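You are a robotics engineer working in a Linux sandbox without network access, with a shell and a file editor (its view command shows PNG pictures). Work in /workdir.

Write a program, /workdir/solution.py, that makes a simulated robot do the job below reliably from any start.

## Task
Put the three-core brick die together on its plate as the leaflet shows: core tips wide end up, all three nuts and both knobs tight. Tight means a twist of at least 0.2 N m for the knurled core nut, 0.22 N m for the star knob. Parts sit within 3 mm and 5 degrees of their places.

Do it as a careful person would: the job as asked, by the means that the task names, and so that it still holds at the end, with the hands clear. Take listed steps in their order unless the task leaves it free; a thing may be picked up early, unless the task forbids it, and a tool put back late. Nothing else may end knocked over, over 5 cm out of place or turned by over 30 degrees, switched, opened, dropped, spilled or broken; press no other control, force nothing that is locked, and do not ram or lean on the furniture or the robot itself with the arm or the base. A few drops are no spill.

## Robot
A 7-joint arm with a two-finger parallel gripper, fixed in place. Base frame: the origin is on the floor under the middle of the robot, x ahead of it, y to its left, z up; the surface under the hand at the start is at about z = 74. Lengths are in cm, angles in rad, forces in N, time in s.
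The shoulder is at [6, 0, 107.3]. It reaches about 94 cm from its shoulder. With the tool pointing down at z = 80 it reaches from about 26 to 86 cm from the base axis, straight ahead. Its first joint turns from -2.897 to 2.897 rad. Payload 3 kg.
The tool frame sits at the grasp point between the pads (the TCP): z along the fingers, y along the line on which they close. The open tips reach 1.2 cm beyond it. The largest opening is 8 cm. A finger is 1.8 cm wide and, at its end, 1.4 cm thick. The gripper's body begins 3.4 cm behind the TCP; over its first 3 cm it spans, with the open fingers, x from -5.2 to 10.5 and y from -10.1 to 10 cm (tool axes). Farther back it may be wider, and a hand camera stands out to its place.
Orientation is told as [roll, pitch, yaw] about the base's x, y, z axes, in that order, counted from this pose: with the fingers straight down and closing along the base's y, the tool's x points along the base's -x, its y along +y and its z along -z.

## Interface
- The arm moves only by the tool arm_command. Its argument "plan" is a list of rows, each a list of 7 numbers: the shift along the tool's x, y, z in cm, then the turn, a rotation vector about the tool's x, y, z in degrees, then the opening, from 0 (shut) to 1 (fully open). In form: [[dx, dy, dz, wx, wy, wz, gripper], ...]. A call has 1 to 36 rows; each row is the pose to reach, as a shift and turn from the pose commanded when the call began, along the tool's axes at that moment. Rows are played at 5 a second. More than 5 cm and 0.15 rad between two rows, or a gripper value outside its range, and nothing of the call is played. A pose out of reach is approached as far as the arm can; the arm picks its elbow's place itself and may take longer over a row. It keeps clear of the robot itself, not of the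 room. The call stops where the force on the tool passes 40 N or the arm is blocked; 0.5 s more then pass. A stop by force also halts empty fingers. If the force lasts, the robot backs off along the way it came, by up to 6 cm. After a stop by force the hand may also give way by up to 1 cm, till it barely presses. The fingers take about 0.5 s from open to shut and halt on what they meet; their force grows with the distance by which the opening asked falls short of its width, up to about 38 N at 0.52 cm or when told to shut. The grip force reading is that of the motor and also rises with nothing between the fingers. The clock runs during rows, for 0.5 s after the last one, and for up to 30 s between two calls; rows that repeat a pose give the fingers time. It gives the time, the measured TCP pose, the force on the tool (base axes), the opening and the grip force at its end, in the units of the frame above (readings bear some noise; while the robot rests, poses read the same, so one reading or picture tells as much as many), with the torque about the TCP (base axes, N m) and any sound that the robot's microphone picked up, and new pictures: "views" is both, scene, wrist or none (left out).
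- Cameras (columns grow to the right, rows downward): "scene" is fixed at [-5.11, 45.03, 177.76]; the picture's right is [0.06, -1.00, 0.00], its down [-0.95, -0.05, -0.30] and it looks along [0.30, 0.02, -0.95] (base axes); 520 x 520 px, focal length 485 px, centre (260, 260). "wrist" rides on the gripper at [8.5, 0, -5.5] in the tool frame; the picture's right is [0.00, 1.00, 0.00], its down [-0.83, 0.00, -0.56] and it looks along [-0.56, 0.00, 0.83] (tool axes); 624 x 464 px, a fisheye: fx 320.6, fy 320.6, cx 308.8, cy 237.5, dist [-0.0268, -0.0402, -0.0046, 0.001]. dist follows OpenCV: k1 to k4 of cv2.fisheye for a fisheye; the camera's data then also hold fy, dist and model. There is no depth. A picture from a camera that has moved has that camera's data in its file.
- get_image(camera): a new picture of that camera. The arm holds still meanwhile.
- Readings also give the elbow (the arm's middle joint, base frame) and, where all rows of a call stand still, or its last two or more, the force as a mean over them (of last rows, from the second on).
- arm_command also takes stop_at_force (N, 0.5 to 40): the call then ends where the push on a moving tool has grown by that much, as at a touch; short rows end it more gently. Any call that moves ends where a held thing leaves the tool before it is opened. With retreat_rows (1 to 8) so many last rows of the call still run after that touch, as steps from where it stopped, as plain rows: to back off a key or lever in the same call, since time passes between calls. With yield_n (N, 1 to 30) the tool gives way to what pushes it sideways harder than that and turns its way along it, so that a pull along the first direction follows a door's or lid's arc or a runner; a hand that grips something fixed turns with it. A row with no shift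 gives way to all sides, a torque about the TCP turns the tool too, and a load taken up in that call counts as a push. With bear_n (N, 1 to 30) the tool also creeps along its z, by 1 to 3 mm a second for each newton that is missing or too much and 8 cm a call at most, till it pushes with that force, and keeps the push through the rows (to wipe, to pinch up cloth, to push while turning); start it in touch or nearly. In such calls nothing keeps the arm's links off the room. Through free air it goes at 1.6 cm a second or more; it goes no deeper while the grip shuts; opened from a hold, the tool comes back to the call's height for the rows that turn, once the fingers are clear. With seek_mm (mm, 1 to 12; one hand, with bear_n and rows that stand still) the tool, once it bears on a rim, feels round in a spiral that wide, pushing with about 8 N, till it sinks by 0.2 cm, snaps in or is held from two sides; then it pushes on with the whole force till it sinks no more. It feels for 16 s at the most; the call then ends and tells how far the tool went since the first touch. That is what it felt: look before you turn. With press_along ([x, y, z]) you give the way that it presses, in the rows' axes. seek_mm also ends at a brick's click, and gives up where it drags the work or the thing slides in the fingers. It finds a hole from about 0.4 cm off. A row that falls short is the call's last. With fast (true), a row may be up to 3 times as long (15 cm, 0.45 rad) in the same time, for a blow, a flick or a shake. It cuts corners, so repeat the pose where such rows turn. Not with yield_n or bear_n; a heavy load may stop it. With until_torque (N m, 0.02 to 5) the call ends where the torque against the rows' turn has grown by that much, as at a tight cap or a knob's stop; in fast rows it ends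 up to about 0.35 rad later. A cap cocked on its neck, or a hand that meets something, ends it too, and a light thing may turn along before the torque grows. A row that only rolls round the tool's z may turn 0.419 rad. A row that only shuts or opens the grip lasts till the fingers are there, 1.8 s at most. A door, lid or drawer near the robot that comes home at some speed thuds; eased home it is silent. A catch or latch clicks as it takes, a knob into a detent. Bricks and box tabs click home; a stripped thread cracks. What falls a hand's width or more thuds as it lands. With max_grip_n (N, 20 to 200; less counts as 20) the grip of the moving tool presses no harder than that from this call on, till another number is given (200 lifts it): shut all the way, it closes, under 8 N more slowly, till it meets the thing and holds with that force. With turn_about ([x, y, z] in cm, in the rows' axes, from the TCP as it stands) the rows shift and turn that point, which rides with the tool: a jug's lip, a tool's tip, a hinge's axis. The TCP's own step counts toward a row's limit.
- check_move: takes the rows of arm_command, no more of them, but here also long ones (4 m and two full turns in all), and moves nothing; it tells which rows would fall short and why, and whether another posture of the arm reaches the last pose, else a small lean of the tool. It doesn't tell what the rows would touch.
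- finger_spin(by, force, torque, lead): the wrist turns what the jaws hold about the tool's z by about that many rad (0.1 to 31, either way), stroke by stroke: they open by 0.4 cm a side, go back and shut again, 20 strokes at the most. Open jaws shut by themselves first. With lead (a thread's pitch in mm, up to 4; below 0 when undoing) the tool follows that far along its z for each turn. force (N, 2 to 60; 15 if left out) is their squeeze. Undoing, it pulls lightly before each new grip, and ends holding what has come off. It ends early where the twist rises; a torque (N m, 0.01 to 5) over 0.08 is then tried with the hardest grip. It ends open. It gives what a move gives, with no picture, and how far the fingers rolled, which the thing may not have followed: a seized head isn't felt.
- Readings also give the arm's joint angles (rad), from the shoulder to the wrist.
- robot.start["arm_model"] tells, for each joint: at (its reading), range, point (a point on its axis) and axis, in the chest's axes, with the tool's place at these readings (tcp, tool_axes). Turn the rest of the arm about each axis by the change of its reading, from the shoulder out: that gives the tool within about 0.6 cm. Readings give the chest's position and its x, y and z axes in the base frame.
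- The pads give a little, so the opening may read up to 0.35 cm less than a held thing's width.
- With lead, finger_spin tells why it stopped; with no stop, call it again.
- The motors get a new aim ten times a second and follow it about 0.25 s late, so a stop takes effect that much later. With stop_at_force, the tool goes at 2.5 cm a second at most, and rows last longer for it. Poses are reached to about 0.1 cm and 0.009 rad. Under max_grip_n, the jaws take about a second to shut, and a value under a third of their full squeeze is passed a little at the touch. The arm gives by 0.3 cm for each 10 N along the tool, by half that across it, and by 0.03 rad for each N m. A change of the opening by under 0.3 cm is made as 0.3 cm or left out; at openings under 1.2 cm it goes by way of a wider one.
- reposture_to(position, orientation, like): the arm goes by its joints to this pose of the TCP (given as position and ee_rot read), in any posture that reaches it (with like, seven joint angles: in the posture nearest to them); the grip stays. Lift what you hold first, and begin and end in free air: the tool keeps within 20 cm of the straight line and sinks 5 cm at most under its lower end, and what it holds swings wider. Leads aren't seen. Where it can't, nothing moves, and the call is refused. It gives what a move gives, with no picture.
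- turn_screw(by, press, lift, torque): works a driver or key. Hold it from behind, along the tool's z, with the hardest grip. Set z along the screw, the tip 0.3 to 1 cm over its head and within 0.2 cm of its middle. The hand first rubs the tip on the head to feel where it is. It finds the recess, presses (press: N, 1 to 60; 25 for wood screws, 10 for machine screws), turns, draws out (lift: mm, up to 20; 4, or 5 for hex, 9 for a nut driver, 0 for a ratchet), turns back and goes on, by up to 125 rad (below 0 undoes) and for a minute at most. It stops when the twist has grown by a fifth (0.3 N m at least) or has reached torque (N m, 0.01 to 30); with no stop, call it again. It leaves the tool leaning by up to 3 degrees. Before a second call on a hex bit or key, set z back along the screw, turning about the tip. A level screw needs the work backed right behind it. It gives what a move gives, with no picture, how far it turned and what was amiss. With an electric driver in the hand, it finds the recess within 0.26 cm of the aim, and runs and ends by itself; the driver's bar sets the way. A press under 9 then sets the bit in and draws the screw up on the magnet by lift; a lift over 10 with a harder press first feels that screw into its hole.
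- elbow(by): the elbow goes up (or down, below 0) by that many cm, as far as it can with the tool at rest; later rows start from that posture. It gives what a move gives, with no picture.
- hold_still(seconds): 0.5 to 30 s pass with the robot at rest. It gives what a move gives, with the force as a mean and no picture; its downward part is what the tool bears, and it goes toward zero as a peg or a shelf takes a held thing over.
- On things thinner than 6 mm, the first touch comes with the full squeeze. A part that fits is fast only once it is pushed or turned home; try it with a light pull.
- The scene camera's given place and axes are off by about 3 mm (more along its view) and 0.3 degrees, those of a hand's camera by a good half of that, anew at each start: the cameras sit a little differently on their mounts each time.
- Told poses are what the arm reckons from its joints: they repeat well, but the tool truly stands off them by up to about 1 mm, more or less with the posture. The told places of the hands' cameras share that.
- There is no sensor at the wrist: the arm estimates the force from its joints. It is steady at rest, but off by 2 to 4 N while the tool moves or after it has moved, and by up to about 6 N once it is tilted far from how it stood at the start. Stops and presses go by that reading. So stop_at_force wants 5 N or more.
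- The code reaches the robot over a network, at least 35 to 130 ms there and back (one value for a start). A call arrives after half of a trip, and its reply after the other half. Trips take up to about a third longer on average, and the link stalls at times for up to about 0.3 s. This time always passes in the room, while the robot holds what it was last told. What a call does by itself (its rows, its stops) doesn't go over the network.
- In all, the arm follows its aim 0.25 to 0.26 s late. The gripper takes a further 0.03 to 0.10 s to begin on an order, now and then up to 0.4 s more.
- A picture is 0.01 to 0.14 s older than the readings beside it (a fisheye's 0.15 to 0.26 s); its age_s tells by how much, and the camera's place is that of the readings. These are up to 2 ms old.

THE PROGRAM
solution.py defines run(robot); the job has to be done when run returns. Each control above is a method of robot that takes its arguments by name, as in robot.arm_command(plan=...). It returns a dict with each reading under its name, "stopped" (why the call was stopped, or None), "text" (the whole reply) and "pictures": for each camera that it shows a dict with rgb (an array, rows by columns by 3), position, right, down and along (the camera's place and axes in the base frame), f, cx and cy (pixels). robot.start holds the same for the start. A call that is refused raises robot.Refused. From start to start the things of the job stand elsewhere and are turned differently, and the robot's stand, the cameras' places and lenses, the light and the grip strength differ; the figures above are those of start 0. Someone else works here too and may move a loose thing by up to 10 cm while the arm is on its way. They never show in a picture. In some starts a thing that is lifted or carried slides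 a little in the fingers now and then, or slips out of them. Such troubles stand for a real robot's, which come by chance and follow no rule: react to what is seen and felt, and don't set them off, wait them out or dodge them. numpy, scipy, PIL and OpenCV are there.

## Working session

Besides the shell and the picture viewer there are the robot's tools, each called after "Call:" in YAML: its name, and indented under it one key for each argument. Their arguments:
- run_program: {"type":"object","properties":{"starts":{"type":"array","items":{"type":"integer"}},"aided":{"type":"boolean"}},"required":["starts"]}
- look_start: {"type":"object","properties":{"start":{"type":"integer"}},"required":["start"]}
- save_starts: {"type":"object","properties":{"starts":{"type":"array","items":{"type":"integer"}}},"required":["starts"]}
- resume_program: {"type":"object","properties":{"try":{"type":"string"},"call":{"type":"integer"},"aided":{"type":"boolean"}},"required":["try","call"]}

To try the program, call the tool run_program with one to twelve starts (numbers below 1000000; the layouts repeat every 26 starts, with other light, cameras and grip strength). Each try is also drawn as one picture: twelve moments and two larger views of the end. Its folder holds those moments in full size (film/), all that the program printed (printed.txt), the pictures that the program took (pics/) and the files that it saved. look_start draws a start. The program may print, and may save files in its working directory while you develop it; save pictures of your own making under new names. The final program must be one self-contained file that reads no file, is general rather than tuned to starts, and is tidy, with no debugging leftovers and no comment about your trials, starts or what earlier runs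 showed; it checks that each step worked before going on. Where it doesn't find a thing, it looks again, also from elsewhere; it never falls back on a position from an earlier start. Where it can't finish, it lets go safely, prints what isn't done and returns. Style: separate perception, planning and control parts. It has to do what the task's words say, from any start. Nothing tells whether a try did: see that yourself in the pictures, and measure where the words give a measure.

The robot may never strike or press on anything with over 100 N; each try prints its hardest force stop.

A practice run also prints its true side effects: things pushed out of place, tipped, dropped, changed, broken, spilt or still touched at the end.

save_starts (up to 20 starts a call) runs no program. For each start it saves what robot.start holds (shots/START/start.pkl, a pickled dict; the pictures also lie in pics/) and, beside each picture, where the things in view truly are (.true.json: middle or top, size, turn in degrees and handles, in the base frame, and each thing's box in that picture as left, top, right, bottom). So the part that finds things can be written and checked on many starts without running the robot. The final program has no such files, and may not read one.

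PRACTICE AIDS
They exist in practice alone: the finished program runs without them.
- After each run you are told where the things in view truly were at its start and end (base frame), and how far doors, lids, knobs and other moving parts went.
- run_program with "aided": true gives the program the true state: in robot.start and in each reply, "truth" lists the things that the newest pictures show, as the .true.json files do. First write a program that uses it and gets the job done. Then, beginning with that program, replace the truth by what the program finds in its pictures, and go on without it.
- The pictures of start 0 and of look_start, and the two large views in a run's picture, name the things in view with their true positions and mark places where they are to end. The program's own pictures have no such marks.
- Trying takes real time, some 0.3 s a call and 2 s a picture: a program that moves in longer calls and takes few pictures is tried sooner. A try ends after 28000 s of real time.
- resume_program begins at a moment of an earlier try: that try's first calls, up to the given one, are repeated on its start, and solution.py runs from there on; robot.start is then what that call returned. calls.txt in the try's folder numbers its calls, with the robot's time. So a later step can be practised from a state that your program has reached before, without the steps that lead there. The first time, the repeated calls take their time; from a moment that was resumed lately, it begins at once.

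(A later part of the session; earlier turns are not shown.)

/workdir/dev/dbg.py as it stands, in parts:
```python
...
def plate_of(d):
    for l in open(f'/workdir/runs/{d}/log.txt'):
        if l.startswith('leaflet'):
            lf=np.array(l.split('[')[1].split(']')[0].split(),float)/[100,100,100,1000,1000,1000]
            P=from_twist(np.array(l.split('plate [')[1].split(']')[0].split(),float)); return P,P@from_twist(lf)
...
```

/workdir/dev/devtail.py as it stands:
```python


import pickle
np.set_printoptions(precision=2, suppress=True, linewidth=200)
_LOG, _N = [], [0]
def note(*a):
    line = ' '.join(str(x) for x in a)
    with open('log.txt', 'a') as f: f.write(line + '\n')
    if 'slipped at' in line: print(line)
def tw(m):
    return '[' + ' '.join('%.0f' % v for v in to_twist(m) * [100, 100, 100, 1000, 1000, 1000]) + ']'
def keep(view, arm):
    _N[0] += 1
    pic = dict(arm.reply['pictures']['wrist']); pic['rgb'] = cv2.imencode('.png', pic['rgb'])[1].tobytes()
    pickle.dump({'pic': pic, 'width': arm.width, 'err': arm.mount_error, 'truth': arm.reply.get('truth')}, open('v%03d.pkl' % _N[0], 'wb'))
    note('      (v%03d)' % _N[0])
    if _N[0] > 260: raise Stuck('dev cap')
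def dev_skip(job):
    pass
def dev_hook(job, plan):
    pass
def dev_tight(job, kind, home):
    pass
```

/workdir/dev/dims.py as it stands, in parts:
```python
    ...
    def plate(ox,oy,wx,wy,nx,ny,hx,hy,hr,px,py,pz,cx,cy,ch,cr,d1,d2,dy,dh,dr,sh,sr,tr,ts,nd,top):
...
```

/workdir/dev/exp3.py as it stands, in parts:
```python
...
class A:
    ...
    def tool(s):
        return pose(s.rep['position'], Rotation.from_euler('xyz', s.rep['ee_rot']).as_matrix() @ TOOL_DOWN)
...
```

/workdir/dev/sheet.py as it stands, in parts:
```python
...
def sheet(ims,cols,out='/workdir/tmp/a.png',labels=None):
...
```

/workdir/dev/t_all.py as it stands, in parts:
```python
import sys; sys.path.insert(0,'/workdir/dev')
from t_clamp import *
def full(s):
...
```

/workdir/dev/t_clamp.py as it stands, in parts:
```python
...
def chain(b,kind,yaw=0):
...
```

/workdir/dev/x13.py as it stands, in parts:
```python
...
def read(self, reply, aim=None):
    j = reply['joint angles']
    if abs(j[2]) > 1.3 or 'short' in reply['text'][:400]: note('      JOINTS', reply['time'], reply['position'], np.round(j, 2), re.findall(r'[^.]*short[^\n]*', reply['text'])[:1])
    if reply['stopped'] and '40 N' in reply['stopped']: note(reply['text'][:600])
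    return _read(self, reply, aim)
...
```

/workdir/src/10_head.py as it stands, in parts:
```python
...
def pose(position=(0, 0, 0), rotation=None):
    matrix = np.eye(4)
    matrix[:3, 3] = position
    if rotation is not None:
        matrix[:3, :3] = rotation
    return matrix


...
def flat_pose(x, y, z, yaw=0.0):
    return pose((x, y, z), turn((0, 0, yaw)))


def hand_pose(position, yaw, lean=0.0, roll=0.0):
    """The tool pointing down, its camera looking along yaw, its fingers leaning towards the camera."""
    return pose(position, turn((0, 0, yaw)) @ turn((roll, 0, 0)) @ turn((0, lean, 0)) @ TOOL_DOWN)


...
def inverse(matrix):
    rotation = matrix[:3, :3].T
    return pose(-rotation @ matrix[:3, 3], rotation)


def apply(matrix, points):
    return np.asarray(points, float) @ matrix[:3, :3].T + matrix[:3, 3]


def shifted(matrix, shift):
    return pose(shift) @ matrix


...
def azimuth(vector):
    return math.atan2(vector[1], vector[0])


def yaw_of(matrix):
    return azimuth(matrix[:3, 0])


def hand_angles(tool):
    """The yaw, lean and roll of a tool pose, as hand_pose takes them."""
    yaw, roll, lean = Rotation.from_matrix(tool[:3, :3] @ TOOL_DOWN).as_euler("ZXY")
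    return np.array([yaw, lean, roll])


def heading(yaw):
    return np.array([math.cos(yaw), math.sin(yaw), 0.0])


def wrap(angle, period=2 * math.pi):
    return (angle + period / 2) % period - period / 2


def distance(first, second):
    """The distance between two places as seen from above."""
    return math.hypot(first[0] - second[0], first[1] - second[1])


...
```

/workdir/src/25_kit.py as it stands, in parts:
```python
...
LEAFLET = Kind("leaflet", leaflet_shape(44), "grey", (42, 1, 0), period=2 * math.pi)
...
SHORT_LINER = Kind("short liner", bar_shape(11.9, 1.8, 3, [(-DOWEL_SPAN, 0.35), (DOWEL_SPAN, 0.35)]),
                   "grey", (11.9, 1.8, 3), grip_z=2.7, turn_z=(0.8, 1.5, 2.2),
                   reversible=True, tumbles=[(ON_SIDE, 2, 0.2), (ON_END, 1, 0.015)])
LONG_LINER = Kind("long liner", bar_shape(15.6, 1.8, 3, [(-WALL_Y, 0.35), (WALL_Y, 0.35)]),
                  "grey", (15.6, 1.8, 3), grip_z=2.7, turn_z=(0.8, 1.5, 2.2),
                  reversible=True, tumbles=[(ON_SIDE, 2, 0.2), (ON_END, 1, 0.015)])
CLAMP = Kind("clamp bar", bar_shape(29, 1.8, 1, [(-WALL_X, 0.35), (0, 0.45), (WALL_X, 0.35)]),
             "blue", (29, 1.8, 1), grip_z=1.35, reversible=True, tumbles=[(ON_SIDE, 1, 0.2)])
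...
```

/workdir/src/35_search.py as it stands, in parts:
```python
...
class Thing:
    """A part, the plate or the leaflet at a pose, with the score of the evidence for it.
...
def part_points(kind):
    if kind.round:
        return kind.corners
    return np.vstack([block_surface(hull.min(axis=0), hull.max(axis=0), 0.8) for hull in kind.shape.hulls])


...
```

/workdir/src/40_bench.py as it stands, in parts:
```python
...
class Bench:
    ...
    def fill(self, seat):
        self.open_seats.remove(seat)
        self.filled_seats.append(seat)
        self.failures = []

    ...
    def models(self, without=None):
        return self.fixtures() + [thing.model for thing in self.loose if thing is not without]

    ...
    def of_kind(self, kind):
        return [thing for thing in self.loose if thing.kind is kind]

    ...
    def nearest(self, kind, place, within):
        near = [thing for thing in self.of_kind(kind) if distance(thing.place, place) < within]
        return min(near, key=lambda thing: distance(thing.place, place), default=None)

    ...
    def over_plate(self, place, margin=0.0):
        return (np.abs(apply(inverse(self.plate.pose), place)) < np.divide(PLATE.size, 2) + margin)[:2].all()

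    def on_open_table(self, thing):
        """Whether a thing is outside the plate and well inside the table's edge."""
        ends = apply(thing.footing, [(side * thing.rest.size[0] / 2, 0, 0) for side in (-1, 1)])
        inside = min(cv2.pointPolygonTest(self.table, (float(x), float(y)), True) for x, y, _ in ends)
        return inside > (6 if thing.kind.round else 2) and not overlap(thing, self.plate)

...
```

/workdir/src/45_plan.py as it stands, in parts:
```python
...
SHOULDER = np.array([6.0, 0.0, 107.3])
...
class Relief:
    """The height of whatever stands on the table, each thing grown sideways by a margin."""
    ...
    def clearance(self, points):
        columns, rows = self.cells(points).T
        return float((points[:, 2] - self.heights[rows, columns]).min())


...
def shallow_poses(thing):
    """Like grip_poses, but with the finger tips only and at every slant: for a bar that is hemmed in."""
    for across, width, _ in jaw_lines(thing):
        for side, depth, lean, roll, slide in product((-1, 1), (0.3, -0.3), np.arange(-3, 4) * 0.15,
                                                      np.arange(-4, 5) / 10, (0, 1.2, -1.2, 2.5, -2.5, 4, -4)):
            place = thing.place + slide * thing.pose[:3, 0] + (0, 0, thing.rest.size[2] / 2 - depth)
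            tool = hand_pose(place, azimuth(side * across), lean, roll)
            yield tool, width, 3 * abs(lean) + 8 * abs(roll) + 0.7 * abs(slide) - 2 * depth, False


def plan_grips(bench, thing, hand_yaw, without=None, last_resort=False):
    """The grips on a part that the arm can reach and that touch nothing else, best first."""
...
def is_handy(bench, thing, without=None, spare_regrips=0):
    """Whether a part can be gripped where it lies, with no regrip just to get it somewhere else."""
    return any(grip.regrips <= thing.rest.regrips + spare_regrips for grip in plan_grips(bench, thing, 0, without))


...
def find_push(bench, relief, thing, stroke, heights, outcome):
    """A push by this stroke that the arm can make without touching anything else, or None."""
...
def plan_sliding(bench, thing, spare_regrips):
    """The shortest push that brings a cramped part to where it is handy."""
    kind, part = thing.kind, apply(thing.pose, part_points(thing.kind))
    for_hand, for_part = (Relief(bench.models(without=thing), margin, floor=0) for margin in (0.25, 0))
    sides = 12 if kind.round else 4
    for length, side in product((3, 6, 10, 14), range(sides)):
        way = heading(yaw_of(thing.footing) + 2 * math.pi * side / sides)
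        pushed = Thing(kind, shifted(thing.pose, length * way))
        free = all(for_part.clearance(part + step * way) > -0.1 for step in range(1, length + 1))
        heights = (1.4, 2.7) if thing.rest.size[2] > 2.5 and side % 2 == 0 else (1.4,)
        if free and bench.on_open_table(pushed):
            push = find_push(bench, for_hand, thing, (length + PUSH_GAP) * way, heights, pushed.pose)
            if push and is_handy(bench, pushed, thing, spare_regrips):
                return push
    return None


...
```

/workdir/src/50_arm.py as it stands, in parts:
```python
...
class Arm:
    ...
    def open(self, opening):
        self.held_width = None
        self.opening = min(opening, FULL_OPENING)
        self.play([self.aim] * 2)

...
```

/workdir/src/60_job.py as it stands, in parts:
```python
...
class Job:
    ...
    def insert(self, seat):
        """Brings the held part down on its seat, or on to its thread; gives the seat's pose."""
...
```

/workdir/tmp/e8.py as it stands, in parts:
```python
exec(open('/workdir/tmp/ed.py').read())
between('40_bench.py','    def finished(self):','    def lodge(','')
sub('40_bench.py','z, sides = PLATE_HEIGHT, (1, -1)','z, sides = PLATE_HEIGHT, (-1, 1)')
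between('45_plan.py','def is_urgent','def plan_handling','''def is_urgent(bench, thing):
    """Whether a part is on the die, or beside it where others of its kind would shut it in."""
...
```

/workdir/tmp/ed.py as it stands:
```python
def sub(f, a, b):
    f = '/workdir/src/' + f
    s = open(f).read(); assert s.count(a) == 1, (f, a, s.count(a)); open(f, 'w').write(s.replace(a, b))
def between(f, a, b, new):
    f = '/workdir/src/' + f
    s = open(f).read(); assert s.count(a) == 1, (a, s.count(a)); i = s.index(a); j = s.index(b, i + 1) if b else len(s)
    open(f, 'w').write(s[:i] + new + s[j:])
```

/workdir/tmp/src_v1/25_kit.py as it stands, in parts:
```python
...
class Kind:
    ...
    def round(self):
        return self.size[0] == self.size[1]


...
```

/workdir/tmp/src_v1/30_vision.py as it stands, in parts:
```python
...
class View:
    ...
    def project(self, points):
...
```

```bash
cd /workdir && cat > dev/t_gap.py <<'E'
import sys; sys.path.insert(0,'/workdir/dev')
from t_all import *
rng=np.random.default_rng(int(sys.argv[1])); res=[]
t00=time.time()
while time.time()-t00<float(sys.argv[2]):
    s=int(rng.integers(26)); b,lf=full(s); P=b.plate.pose
    kind=SHORT_LINER if rng.random()<0.7 else LONG_LINER
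    n=int(rng.integers(10,14)) if kind is SHORT_LINER else 14
    for k in range(n): b.fill(b.open_seats[0])
    b.loose=[t for t in b.loose if t.kind is CLAMP]
    rest=kind.rests[int(rng.random()<0.3)]; R=Relief(b.models(),0.6)
    while True:
        p=rng.uniform((-27,-14),(27,22))
        th=Thing(kind,P@flat_pose(*p,0,rng.uniform(0,6.3))@rest.pose,1.0)
        if not b.over_plate(th.place) and R.clearance(apply(th.pose,part_points(kind)))>-0.05 and p[1]<apply(inverse(P),b.leaflet.place)[1] and distance(th.place,SHOULDER)<84: break
    b.loose.append(th); y=wrap(yaw_of(th.footing)-yaw_of(P),math.pi); t=time.time()
    o,ok=chain(b,kind); res.append(ok)
    print(s,kind.name[:5],n,'rest',kind.rests.index(rest),p.round(1),'%.2f'%y,'leaf %.1f'%apply(inverse(P),b.leaflet.place)[1],o,'%.0fs'%(time.time()-t),flush=True)
print(np.mean(res),len(res))
E
(python dev/t_gap.py 1 150 > tmp/o1.txt 2>&1 &) ; python dev/t_gap.py 2 150 > tmp/o2.txt 2>&1; sleep 10; cat tmp/o1.txt tmp/o2.txt | grep -E "NONE|NOSPOT|LOOP|^0\.|^1\.0|Error" ; cat tmp/o1.txt tmp/o2.txt | grep -c PUSH
```

```text
1.0 147
1.0 136
0
```

```bash
cd /workdir && cat tmp/o1.txt tmp/o2.txt | grep -v " G0(r[0-9]*) [0-9]s$" | grep -v "rest 1" | head -20;  cat tmp/o1.txt | grep "rest 1" | head -14
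```

```text
1.0 147
1.0 136
12 long  14 rest 1 [-25.5  13.1] 0.25 leaf 19.1  G2(r72) G1(r72) G0(r69) 1s
14 short 10 rest 1 [-11.1  13.7] 0.17 leaf 20.8  G3(r74) G2(r77) G1(r71) G0(r73) 1s
6 short 13 rest 1 [25.   5.4] -1.41 leaf 20.7  G2(r62) G1(r62) G0(r62) 1s
12 short 13 rest 1 [ 23.7 -13.2] 0.74 leaf 19.1  G2(r38) G1(r37) G0(r37) 1s
10 short 10 rest 1 [-24.5 -11.5] 0.50 leaf 20.1  G2(r56) G1(r56) G0(r56) 1s
9 short 10 rest 1 [26.6 12.2] -0.81 leaf 17.6  G2(r70) G1(r66) G0(r65) 1s
2 short 11 rest 1 [ 7.1 15.5] -0.41 leaf 21.1  G1(r74) G0(r66) 1s
1 long  14 rest 1 [25.5 11.6] -0.79 leaf 20.5  G2(r67) G1(r65) G0(r66) 1s
1 short 13 rest 1 [-21.2   4.7] -1.55 leaf 20.5  G3(r73) G2(r71) G1(r70) G0(r72) 1s
19 short 11 rest 1 [-24.4  -5.2] 1.37 leaf 18.8  G2(r54) G1(r53) G0(r53) 1s
12 long  14 rest 1 [-26.2  -3.1] -1.55 leaf 19.1  G2(r59) G1(r60) G0(r61) 1s
8 long  14 rest 1 [10.  11.6] 0.02 leaf 21.1  G3(r60) G2(r62) G1(r63) G0(r61) 2s
17 short 11 rest 1 [-18.8  13.2] 0.52 leaf 21.5  G2(r75) G1(r71) G0(r69) 1s
3 short 13 rest 1 [24.3  9.1] -0.09 leaf 20.7  G2(r74) G1(r69) G0(r66) 1s
```

```bash
cd /workdir && cat > tmp/e9.py <<'E'
exec(open('/workdir/tmp/ed.py').read())
sub('45_plan.py','''            tool = hand_pose(place, azimuth(side * across), lean, roll)
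            yield tool, width,''','''            tool = hand_pose(place, azimuth(across) + side * math.pi / 2, lean, roll)
            yield tool, width,''')
E
python tmp/e9.py; python dev/t_all.py 13 17 21 24 7; (python dev/t_gap.py 1 150 > tmp/o1.txt 2>&1 &) ; python dev/t_gap.py 2 150 > tmp/o2.txt 2>&1; sleep 10; cat tmp/o1.txt tmp/o2.txt | grep -E "NONE|NOSPOT|LOOP|^0\.|^1\.0|Error|PUSH"
```

```text
13 leaf [-535 1898 1 0 -0 13] behind:[('short', [8.0, 13.0])]
     |short liner G1(r68) G0(r69) |short liner G1(r81) G0(r77) |clamp bar PUSH3(l0.20 r43) G0(r38) 6s
17 leaf [147 2150 3 -0 -0 -56] behind:[('short', [0.0, 14.0])]
     |short liner G1(r71) G0(r75) |short liner G1(r84) G0(r76) 5s
21 leaf [127 2158 0 0 0 -57] behind:[('short', [-16.0, 12.0]), ('short', [4.0, 12.0])]
     |short liner G1(r70) G0(r75) |clamp bar PUSH6(l0.00 r44) G0(r35) 5s
24 leaf [278 1695 2 0 0 -12] behind:[('core ', [4.0, 14.0]), ('short', [-9.0, 13.0])]
     |core sleeve G1(r69) G0(r67) |short liner G1(r83) G0(r77) |short liner NONE 8s
7 leaf [-467 1988 0 0 0 10] behind:[('core ', [10.0, 16.0]), ('short', [-14.0, 14.0])]
     |core tip G1(r81) G0(r77) |short liner G1(r77) G0(r69) 5s
4 short 11 rest 0 [-10.   11.9] 0.22 leaf 18.4  PUSH11(l0.20 r69) G0(r70) 2s
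8 long  14 rest 1 [10.  11.6] 0.02 leaf 21.1  PUSH6(l0.20 r59) G2(r61) G1(r62) G0(r63) 2s
4 short 11 rest 1 [13.5 14.1] 0.11 leaf 18.4  NONE 1s
3 long  14 rest 0 [ 5.8 17.7] 0.11 leaf 20.7  NONE 1s
5 long  14 rest 0 [-9.5 19.9] -0.13 leaf 22.4  NONE 1s
15 long  14 rest 0 [ 9.8 16.1] 0.11 leaf 21.3  PUSH7(l0.00 r70) G0(r72) 2s
6 long  14 rest 0 [-10.5  15.7] -0.05 leaf 20.7  PUSH4(l0.35 r70) G1(r76) G0(r73) 3s
0.9811320754716981 159
6 short 13 rest 1 [-10.4  15.6] -0.26 leaf 20.7  NONE 1s
3 long  14 rest 0 [-4.6 15.3] 0.21 leaf 20.7  NONE 1s
3 long  14 rest 0 [-1.2 15.7] -0.11 leaf 20.7  NONE 1s
3 long  14 rest 0 [-0.1 11.2] -0.04 leaf 20.7  NONE 2s
0.9727891156462585 147
```

```bash
cd /workdir && cat > dev/t1.py <<'E'
import sys; sys.path.insert(0,'/workdir/dev')
from t_all import *
for s in (24,13,17,21,7,19,0,1,5,15):
  b,lf=full(s); P=b.plate.pose
  for th in [t for t in b.of_kind(SHORT_LINER) if apply(inverse(P),t.place)[1]>9 and abs(apply(inverse(P),t.place)[0])<22]:
    b,lf=full(s); th=b.nearest(SHORT_LINER,th.place,0.1)
    out=f'{s} {apply(inverse(P),th.place)[:2].round(1)} {wrap(yaw_of(th.pose)-yaw_of(P),math.pi):.2f} r{distance(th.place,SHOULDER):.0f} leaf {tw(inverse(P)@lf.pose)}'
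    for n in range(11):
        if n in (0,10):
            out+=f' | n{n}: {len(plan_grips(b,th,0))} {len(plan_grips(b,th,0,last_resort=True))} push {[bool(plan_sliding(b,th,k)) for k in (0,1)]}'
        k=b.open_seats[0].kind; b.fill(b.open_seats[0])
        if k is not SHORT_LINER: b.loose=[t for t in b.loose if t.kind is not k]
    print(out)
d='023_start24'; P,L=plate_of(d); ims=[]
for n in (2,3,4,5):
    v=lv(d,n); im=br(v.rgb,0.7).copy()
    for x in np.linspace(-21,21,60):
        u=v.project(apply(L,(x,0,0))).astype(int); cv2.circle(im,tuple(map(int,u)),1,(255,0,255),-1)
    ims.append(im)
sheet(ims,2)
E
python dev/t1.py
```

```text
24 [-8.8 12.8] 0.21 r71 leaf [278 1695 2 0 0 -12] | n0: 2 52 push [False, True] | n10: 0 0 push [False, False]
13 [ 8.4 13.4] -0.41 r69 leaf [-535 1898 1 0 -0 13] | n0: 9 107 push [False, False] | n10: 0 22 push [False, False]
17 [ 0.2 14.4] -0.16 r70 leaf [147 2150 3 -0 -0 -56] | n0: 16 92 push [True, True] | n10: 12 74 push [True, True]
21 [-15.8  12.4] 0.35 r73 leaf [127 2158 0 0 0 -57] | n0: 103 721 push [True, True] | n10: 103 721 push [True, True]
21 [ 4.1 12.2] -0.31 r68 leaf [127 2158 0 0 0 -57] | n0: 3 43 push [False, False] | n10: 3 43 push [False, False]
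7 [-14.3  14.2] 0.40 r77 leaf [-467 1988 0 0 0 10] | n0: 9 49 push [False, False] | n10: 9 49 push [False, False]
19 [-17.1  13.3] 0.05 r67 leaf [138 1880 1 0 -0 -63] | n0: 48 205 push [True, True] | n10: 48 205 push [True, True]
0 [-5.7 13.2] 0.24 r75 leaf [-891 2076 0 0 0 -107] | n0: 59 469 push [True, True] | n10: 18 189 push [True, True]
1 [-9.5 14.2] 0.45 r73 leaf [501 2052 0 -0 0 -34] | n0: 61 459 push [True, True] | n10: 48 384 push [True, True]
5 [-11.8  14.9] 0.00 r79 leaf [-721 2241 0 0 0 -33] | n0: 20 146 push [False, True] | n10: 20 146 push [False, True]
15 [ 3. 13.] -0.24 r68 leaf [-881 2132 0 -0 -0 -56] | n0: 9 75 push [False, True] | n10: 5 41 push [False, True]
```

View /workdir/tmp/a.png

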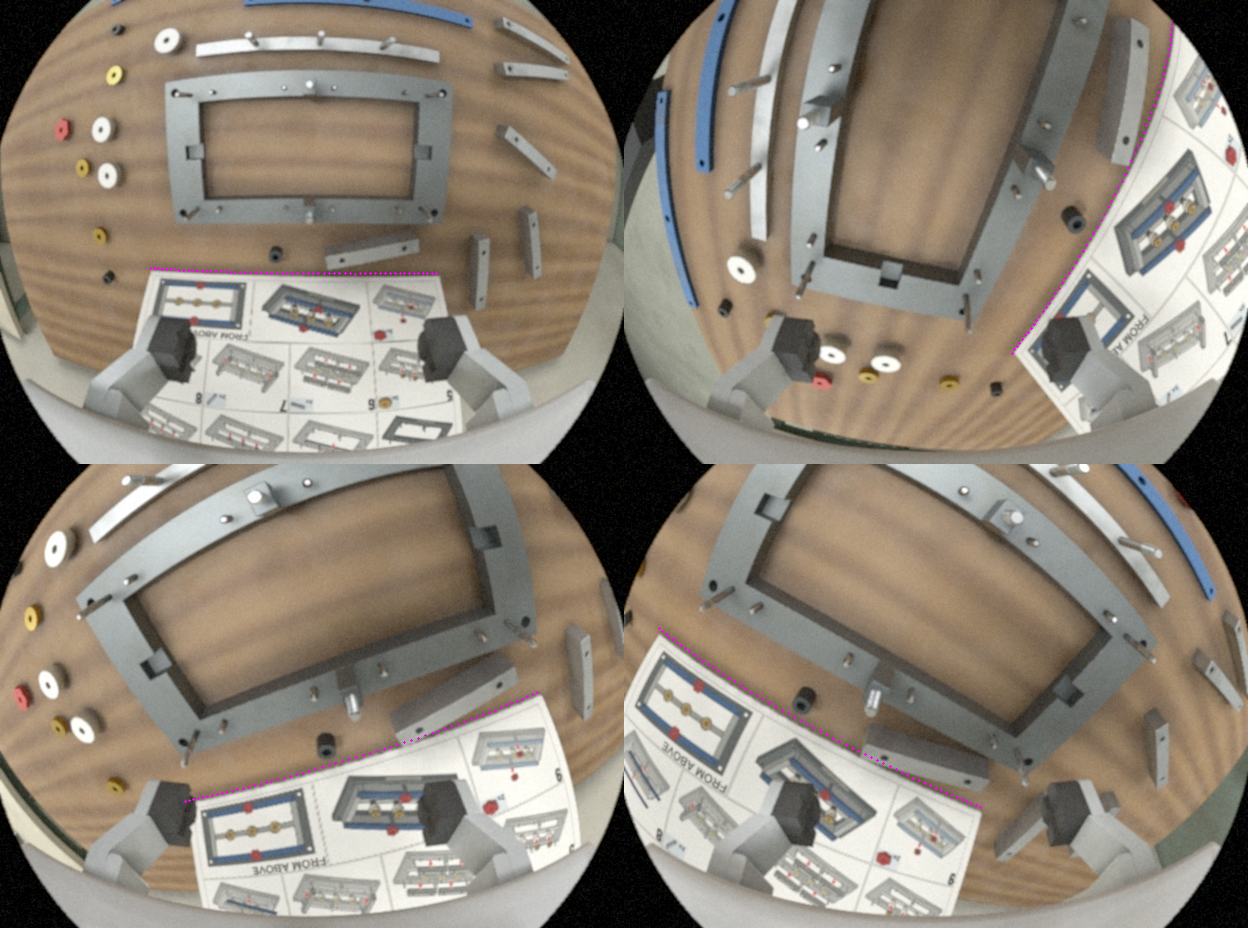

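```bash
cd /workdir && cat > dev/t1.py <<'E'
import sys; sys.path.insert(0,'/workdir/dev')
from t_all import *
for s,nn in ((24,10),(24,13),(13,13),(21,13),(7,13)):
    b,lf=full(s); P=b.plate.pose
    th=[t for t in b.of_kind(SHORT_LINER) if apply(inverse(P),t.place)[1]>9 and abs(apply(inverse(P),t.place)[0])<15][0]
    b.loose=[t for t in b.loose if t.kind in (LONG_LINER,CLAMP) or t is th or nn==10 and t.kind is SHORT_LINER]
    for n in range(nn): b.fill(b.open_seats[0])
    print(s,nn,[apply(inverse(P),t.place)[:2].round() for t in b.loose])
    part=apply(th.pose,part_points(th.kind)); fh,fp=(Relief(b.models(without=th),m,floor=0) for m in (0.25,0))
    for side in (0,2):
        way=heading(yaw_of(th.footing)+side*math.pi/2); print('  way',(P[:3,:3].T@way).round(2))
        for length in (3,6,10,14):
            pushed=Thing(th.kind,shifted(th.pose,length*way))
            p=find_push(b,fh,th,(length+.5)*way,(1.4,2.7),pushed.pose)
            print('    ',length,'free',all(fp.clearance(part+k*way)>-0.1 for k in range(1,length+1)),'open',b.on_open_table(pushed),'push',p and (hand_angles(inverse(P)@p.tool).round(2),round(p.tool[2,3]-74,1)),'handy',is_handy(b,pushed,th,0),is_handy(b,pushed,th,1))
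E
python dev/t1.py
```

```text
24 10 [array([-31.,  -2.]), array([-26.,  17.]), array([-35.,  12.]), array([-9., 13.]), array([-33., -15.]), array([ 14., -26.]), array([-34., -20.]), array([ -7., -19.])]
  way [-0.98 -0.21  0.  ]
     3 free True open True push (array([ 1.26, -0.2 ,  0.  ]), np.float64(1.6)) handy False False
     6 free True open True push None handy False True
     10 free True open True push None handy True True
     14 free True open True push None handy False True
  way [0.98 0.21 0.  ]
     3 free True open True push (array([1.78, 0.  , 0.  ]), np.float64(1.4)) handy False False
     6 free True open True push (array([1.78, 0.  , 0.  ]), np.float64(1.4)) handy False False
     10 free False open True push (array([1.78, 0.  , 0.  ]), np.float64(1.4)) handy False False
     14 free False open True push None handy False False
24 13 [array([-9., 13.]), array([-33., -15.]), array([ 14., -26.]), array([-34., -20.]), array([ -7., -19.])]
  way [-0.98 -0.21  0.  ]
     3 free True open True push (array([ 1.26, -0.2 ,  0.  ]), np.float64(2.9)) handy False False
     6 free True open True push None handy False True
     10 free True open True push None handy True True
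     14 free True open True push None handy True True
  way [0.98 0.21 0.  ]
     3 free True open True push (array([1.78, 0.  , 0.  ]), np.float64(1.4)) handy False False
     6 free True open True push (array([1.78, 0.  , 0.  ]), np.float64(1.4)) handy False False
     10 free False open True push (array([1.78, 0.  , 0.  ]), np.float64(1.4)) handy False False
     14 free False open True push None handy False False
13 13 [array([ 8., 13.]), array([-26., -19.]), array([-16., -24.]), array([-34., -11.]), array([  1., -18.])]
  way [-0.92  0.39  0.  ]
     3 free True open True push None handy False False
     6 free True open True push None handy False False
     10 free False open True push None handy False False
     14 free False open True push None handy False False
  way [ 0.92 -0.39  0.  ]
     3 free True open True push None handy False True
     6 free False open True push None handy False True
     10 free False open True push None handy True True
     14 free False open True push None handy True True
21 13 [array([ 4., 12.]), array([-30., -23.]), array([ -3., -25.]), array([-32., -15.]), array([ -3., -21.])]
  way [-0.95  0.31  0.  ]
     3 free True open True push None handy False False
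     6 free True open True push None handy False False
     10 free True open True push None handy False False
     14 free True open True push None handy False False
  way [ 0.95 -0.31  0.  ]
     3 free False open True push (array([1.26, 0.2 , 0.  ]), np.float64(1.6)) handy False False
     6 free False open True push (array([1.26, 0.2 , 0.  ]), np.float64(1.6)) handy False False
     10 free False open False push (array([1.26, 0.2 , 0.  ]), np.float64(1.6)) handy False True
     14 free False open True push None handy True True
7 13 [array([-14.,  14.]), array([-34., -19.]), array([  1., -25.]), array([-29., -12.]), array([ -2., -19.])]
  way [-0.92 -0.39  0.  ]
     3 free True open True push None handy False True
     6 free True open True push None handy True True
     10 free True open True push None handy True True
     14 free True open True push None handy True True
  way [0.92 0.39 0.  ]
     3 free True open True push (array([1.97, 0.  , 0.  ]), np.float64(2.7)) handy False False
     6 free True open True push (array([1.97, 0.  , 0.  ]), np.float64(2.7)) handy False False
     10 free False open True push (array([1.97, 0.  , 0.  ]), np.float64(2.7)) handy False False
     14 free False open True push (array([1.45, 0.  , 0.  ]), np.float64(2.7)) handy False False
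```

```bash
cd /workdir && sed -i 's/heights = (1.4, 2.7) if/heights = (1.4, 3.2) if/' src/45_plan.py && sed -i 's/(1.4,2.7)/(1.4,3.2)/' dev/t1.py && python dev/t1.py | grep -v "push None" ; python dev/t_all.py 24; cat > dev/t2b.py <<'E'
import sys; sys.path.insert(0,'/workdir/dev')
from t_all import *
rng=np.random.default_rng(int(sys.argv[1]))
for s in map(int,sys.argv[2:]):
  outs=[]
  for rep in range(6):
    b,lf=full(s); b.leaflet=Thing(LEAFLET,lf.pose@flat_pose(rng.uniform(-1,1),rng.uniform(-0.7,0.1),0,rng.uniform(-.02,.02)))
    out=''
    for seat in list(b.open_seats):
        if seat.kind is CLAMP: break
        if b.of_kind(seat.kind):
            o,ok=chain(b,seat.kind,yaw_of(b.plate.pose)+1.57)
            if 'PUSH' in o or not ok: out+=' |'+seat.kind.name+o
            if not ok: break
        b.fill(seat)
    outs.append(out)
  print(s,outs,flush=True)
E
(python dev/t2b.py 1 24 13 21 25 22 > tmp/o1.txt 2>&1 &) ; python dev/t2b.py 2 7 17 15 5 0 19 1 > tmp/o2.txt 2>&1; sleep 20; cat tmp/o1.txt tmp/o2.txt
```

```text
24 10 [array([-31.,  -2.]), array([-26.,  17.]), array([-35.,  12.]), array([-9., 13.]), array([-33., -15.]), array([ 14., -26.]), array([-34., -20.]), array([ -7., -19.])]
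  way [-0.98 -0.21  0.  ]
     3 free True open True push (array([ 1.26, -0.2 ,  0.  ]), np.float64(1.6)) handy False False
     6 free True open True push (array([ 1.26, -0.2 ,  0.  ]), np.float64(3.4)) handy False True
  way [0.98 0.21 0.  ]
     3 free True open True push (array([1.78, 0.  , 0.  ]), np.float64(1.4)) handy False False
     6 free True open True push (array([1.78, 0.  , 0.  ]), np.float64(1.4)) handy False False
     10 free False open True push (array([1.78, 0.  , 0.  ]), np.float64(1.4)) handy False False
24 13 [array([-9., 13.]), array([-33., -15.]), array([ 14., -26.]), array([-34., -20.]), array([ -7., -19.])]
  way [-0.98 -0.21  0.  ]
     3 free True open True push (array([ 1.26, -0.2 ,  0.  ]), np.float64(3.4)) handy False False
     6 free True open True push (array([ 1.26, -0.2 ,  0.  ]), np.float64(3.4)) handy False True
  way [0.98 0.21 0.  ]
     3 free True open True push (array([1.78, 0.  , 0.  ]), np.float64(1.4)) handy False False
     6 free True open True push (array([1.78, 0.  , 0.  ]), np.float64(1.4)) handy False False
     10 free False open True push (array([1.78, 0.  , 0.  ]), np.float64(1.4)) handy False False
13 13 [array([ 8., 13.]), array([-26., -19.]), array([-16., -24.]), array([-34., -11.]), array([  1., -18.])]
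  way [-0.92  0.39  0.  ]
     3 free True open True push (array([-1.98,  0.35,  0.  ]), np.float64(3.5)) handy False False
     6 free True open True push (array([-1.98,  0.35,  0.  ]), np.float64(3.5)) handy False False
     10 free False open True push (array([-1.98,  0.35,  0.  ]), np.float64(3.5)) handy False False
     14 free False open True push (array([ 1.69, -0.2 ,  0.  ]), np.float64(3.4)) handy False False
  way [ 0.92 -0.39  0.  ]
21 13 [array([ 4., 12.]), array([-30., -23.]), array([ -3., -25.]), array([-32., -15.]), array([ -3., -21.])]
  way [-0.95  0.31  0.  ]
  way [ 0.95 -0.31  0.  ]
     3 free False open True push (array([1.26, 0.2 , 0.  ]), np.float64(1.6)) handy False False
     6 free False open True push (array([1.26, 0.2 , 0.  ]), np.float64(1.6)) handy False False
     10 free False open False push (array([1.26, 0.2 , 0.  ]), np.float64(1.6)) handy False True
     14 free False open True push (array([1.26, 0.35, 0.  ]), np.float64(3.5)) handy True True
7 13 [array([-14.,  14.]), array([-34., -19.]), array([  1., -25.]), array([-29., -12.]), array([ -2., -19.])]
  way [-0.92 -0.39  0.  ]
     3 free True open True push (array([ 1.97, -0.2 ,  0.  ]), np.float64(3.4)) handy False True
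     6 free True open True push (array([ 1.97, -0.2 ,  0.  ]), np.float64(3.4)) handy True True
     10 free True open True push (array([ 1.97, -0.2 ,  0.  ]), np.float64(3.4)) handy True True
     14 free True open True push (array([ 1.97, -0.2 ,  0.  ]), np.float64(3.4)) handy True True
  way [0.92 0.39 0.  ]
     3 free True open True push (array([1.97, 0.  , 0.  ]), np.float64(3.2)) handy False False
     6 free True open True push (array([1.97, 0.  , 0.  ]), np.float64(3.2)) handy False False
     10 free False open True push (array([1.97, 0.  , 0.  ]), np.float64(3.2)) handy False False
     14 free False open True push (array([ 1.97, -0.2 , -0.  ]), np.float64(3.4)) handy False False
24 leaf [278 1695 2 0 0 -12] behind:[('core ', [4.0, 14.0]), ('short', [-9.0, 13.0])]
     |core sleeve G1(r69) G0(r67) |short liner G1(r83) G0(r77) |short liner PUSH6(l-0.20 r70) G1(r73) G0(r74) |clamp bar PUSH4(l0.00 r32) G0(r29) 10s
24 [' |short liner PUSH6(l-0.20 r70) G1(r73) G0(r74)', ' |short liner PUSH6(l-0.20 r70) G1(r73) G0(r74)', ' |short liner PUSH6(l-0.20 r70) G1(r73) G0(r74)', ' |short liner PUSH6(l-0.20 r70) G1(r73) G0(r73)', ' |short liner PUSH6(l-0.20 r70) G1(r73) G0(r74)', ' |short liner PUSH6(l-0.20 r70) G1(r73) G0(r76)']
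13 ['', '', '', '', '', '']
21 ['', '', '', '', '', '']
25 ['', '', '', '', '', '']
22 ['', '', '', '', '', '']
7 ['', '', '', '', '', '']
17 ['', '', '', '', '', '']
15 ['', '', '', '', '', '']
5 ['', '', '', '', '', '']
0 ['', '', '', '', '', '']
19 [' |core sleeve NONE', '', '', '', '', ' |core sleeve NONE']
1 ['', '', '', '', '', '']
```

```bash
cd /workdir; ls; ls src dev; wc -l src/*; cat build.sh
```

```text
build.sh
dev
pics
runs
shots
solution.py
src
start0
tmp
dev:
base.py
cam.py
dbg.py
devtail.py
dims.py
exp1.py
exp2.py
exp3.py
exp3b.py
exp4.py
lg.sh
sheet.py
t1.py
t2.py
t2b.py
t3.py
t4.py
t5.py
t6.py
t7.py
t_all.py
t_clamp.py
t_col.py
t_cov.py
t_cov2.py
t_detect.py
t_die.py
t_die2.py
t_gap.py
t_leaf.py
t_nut.py
t_plan.py
t_plan2.py
t_stat.py
t_surv.py
t_surv2.py
t_win.py
tri.py
x10.py
x11.py
x12.py
x13.py
x14.py
x15.py
x5.py
x6.py
x7.py
x8.py
x9.py
x_probe.py

src:
10_head.py
20_shapes.py
25_kit.py
30_vision.py
35_search.py
40_bench.py
45_plan.py
50_arm.py
60_job.py
  100 src/10_head.py
  224 src/20_shapes.py
   81 src/25_kit.py
  214 src/30_vision.py
  337 src/35_search.py
  130 src/40_bench.py
  396 src/45_plan.py
  139 src/50_arm.py
  400 src/60_job.py
 2021 total
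#!/bin/bash
# build.sh dev [extra files] | final
cd /workdir
if [ "$1" = final ]; then cat src/[0-9]*.py | grep -v '#dev$' > solution.py
else shift; cat src/[0-9]*.py dev/devtail.py "$@" > solution.py; fi
python -c "import solution"
```

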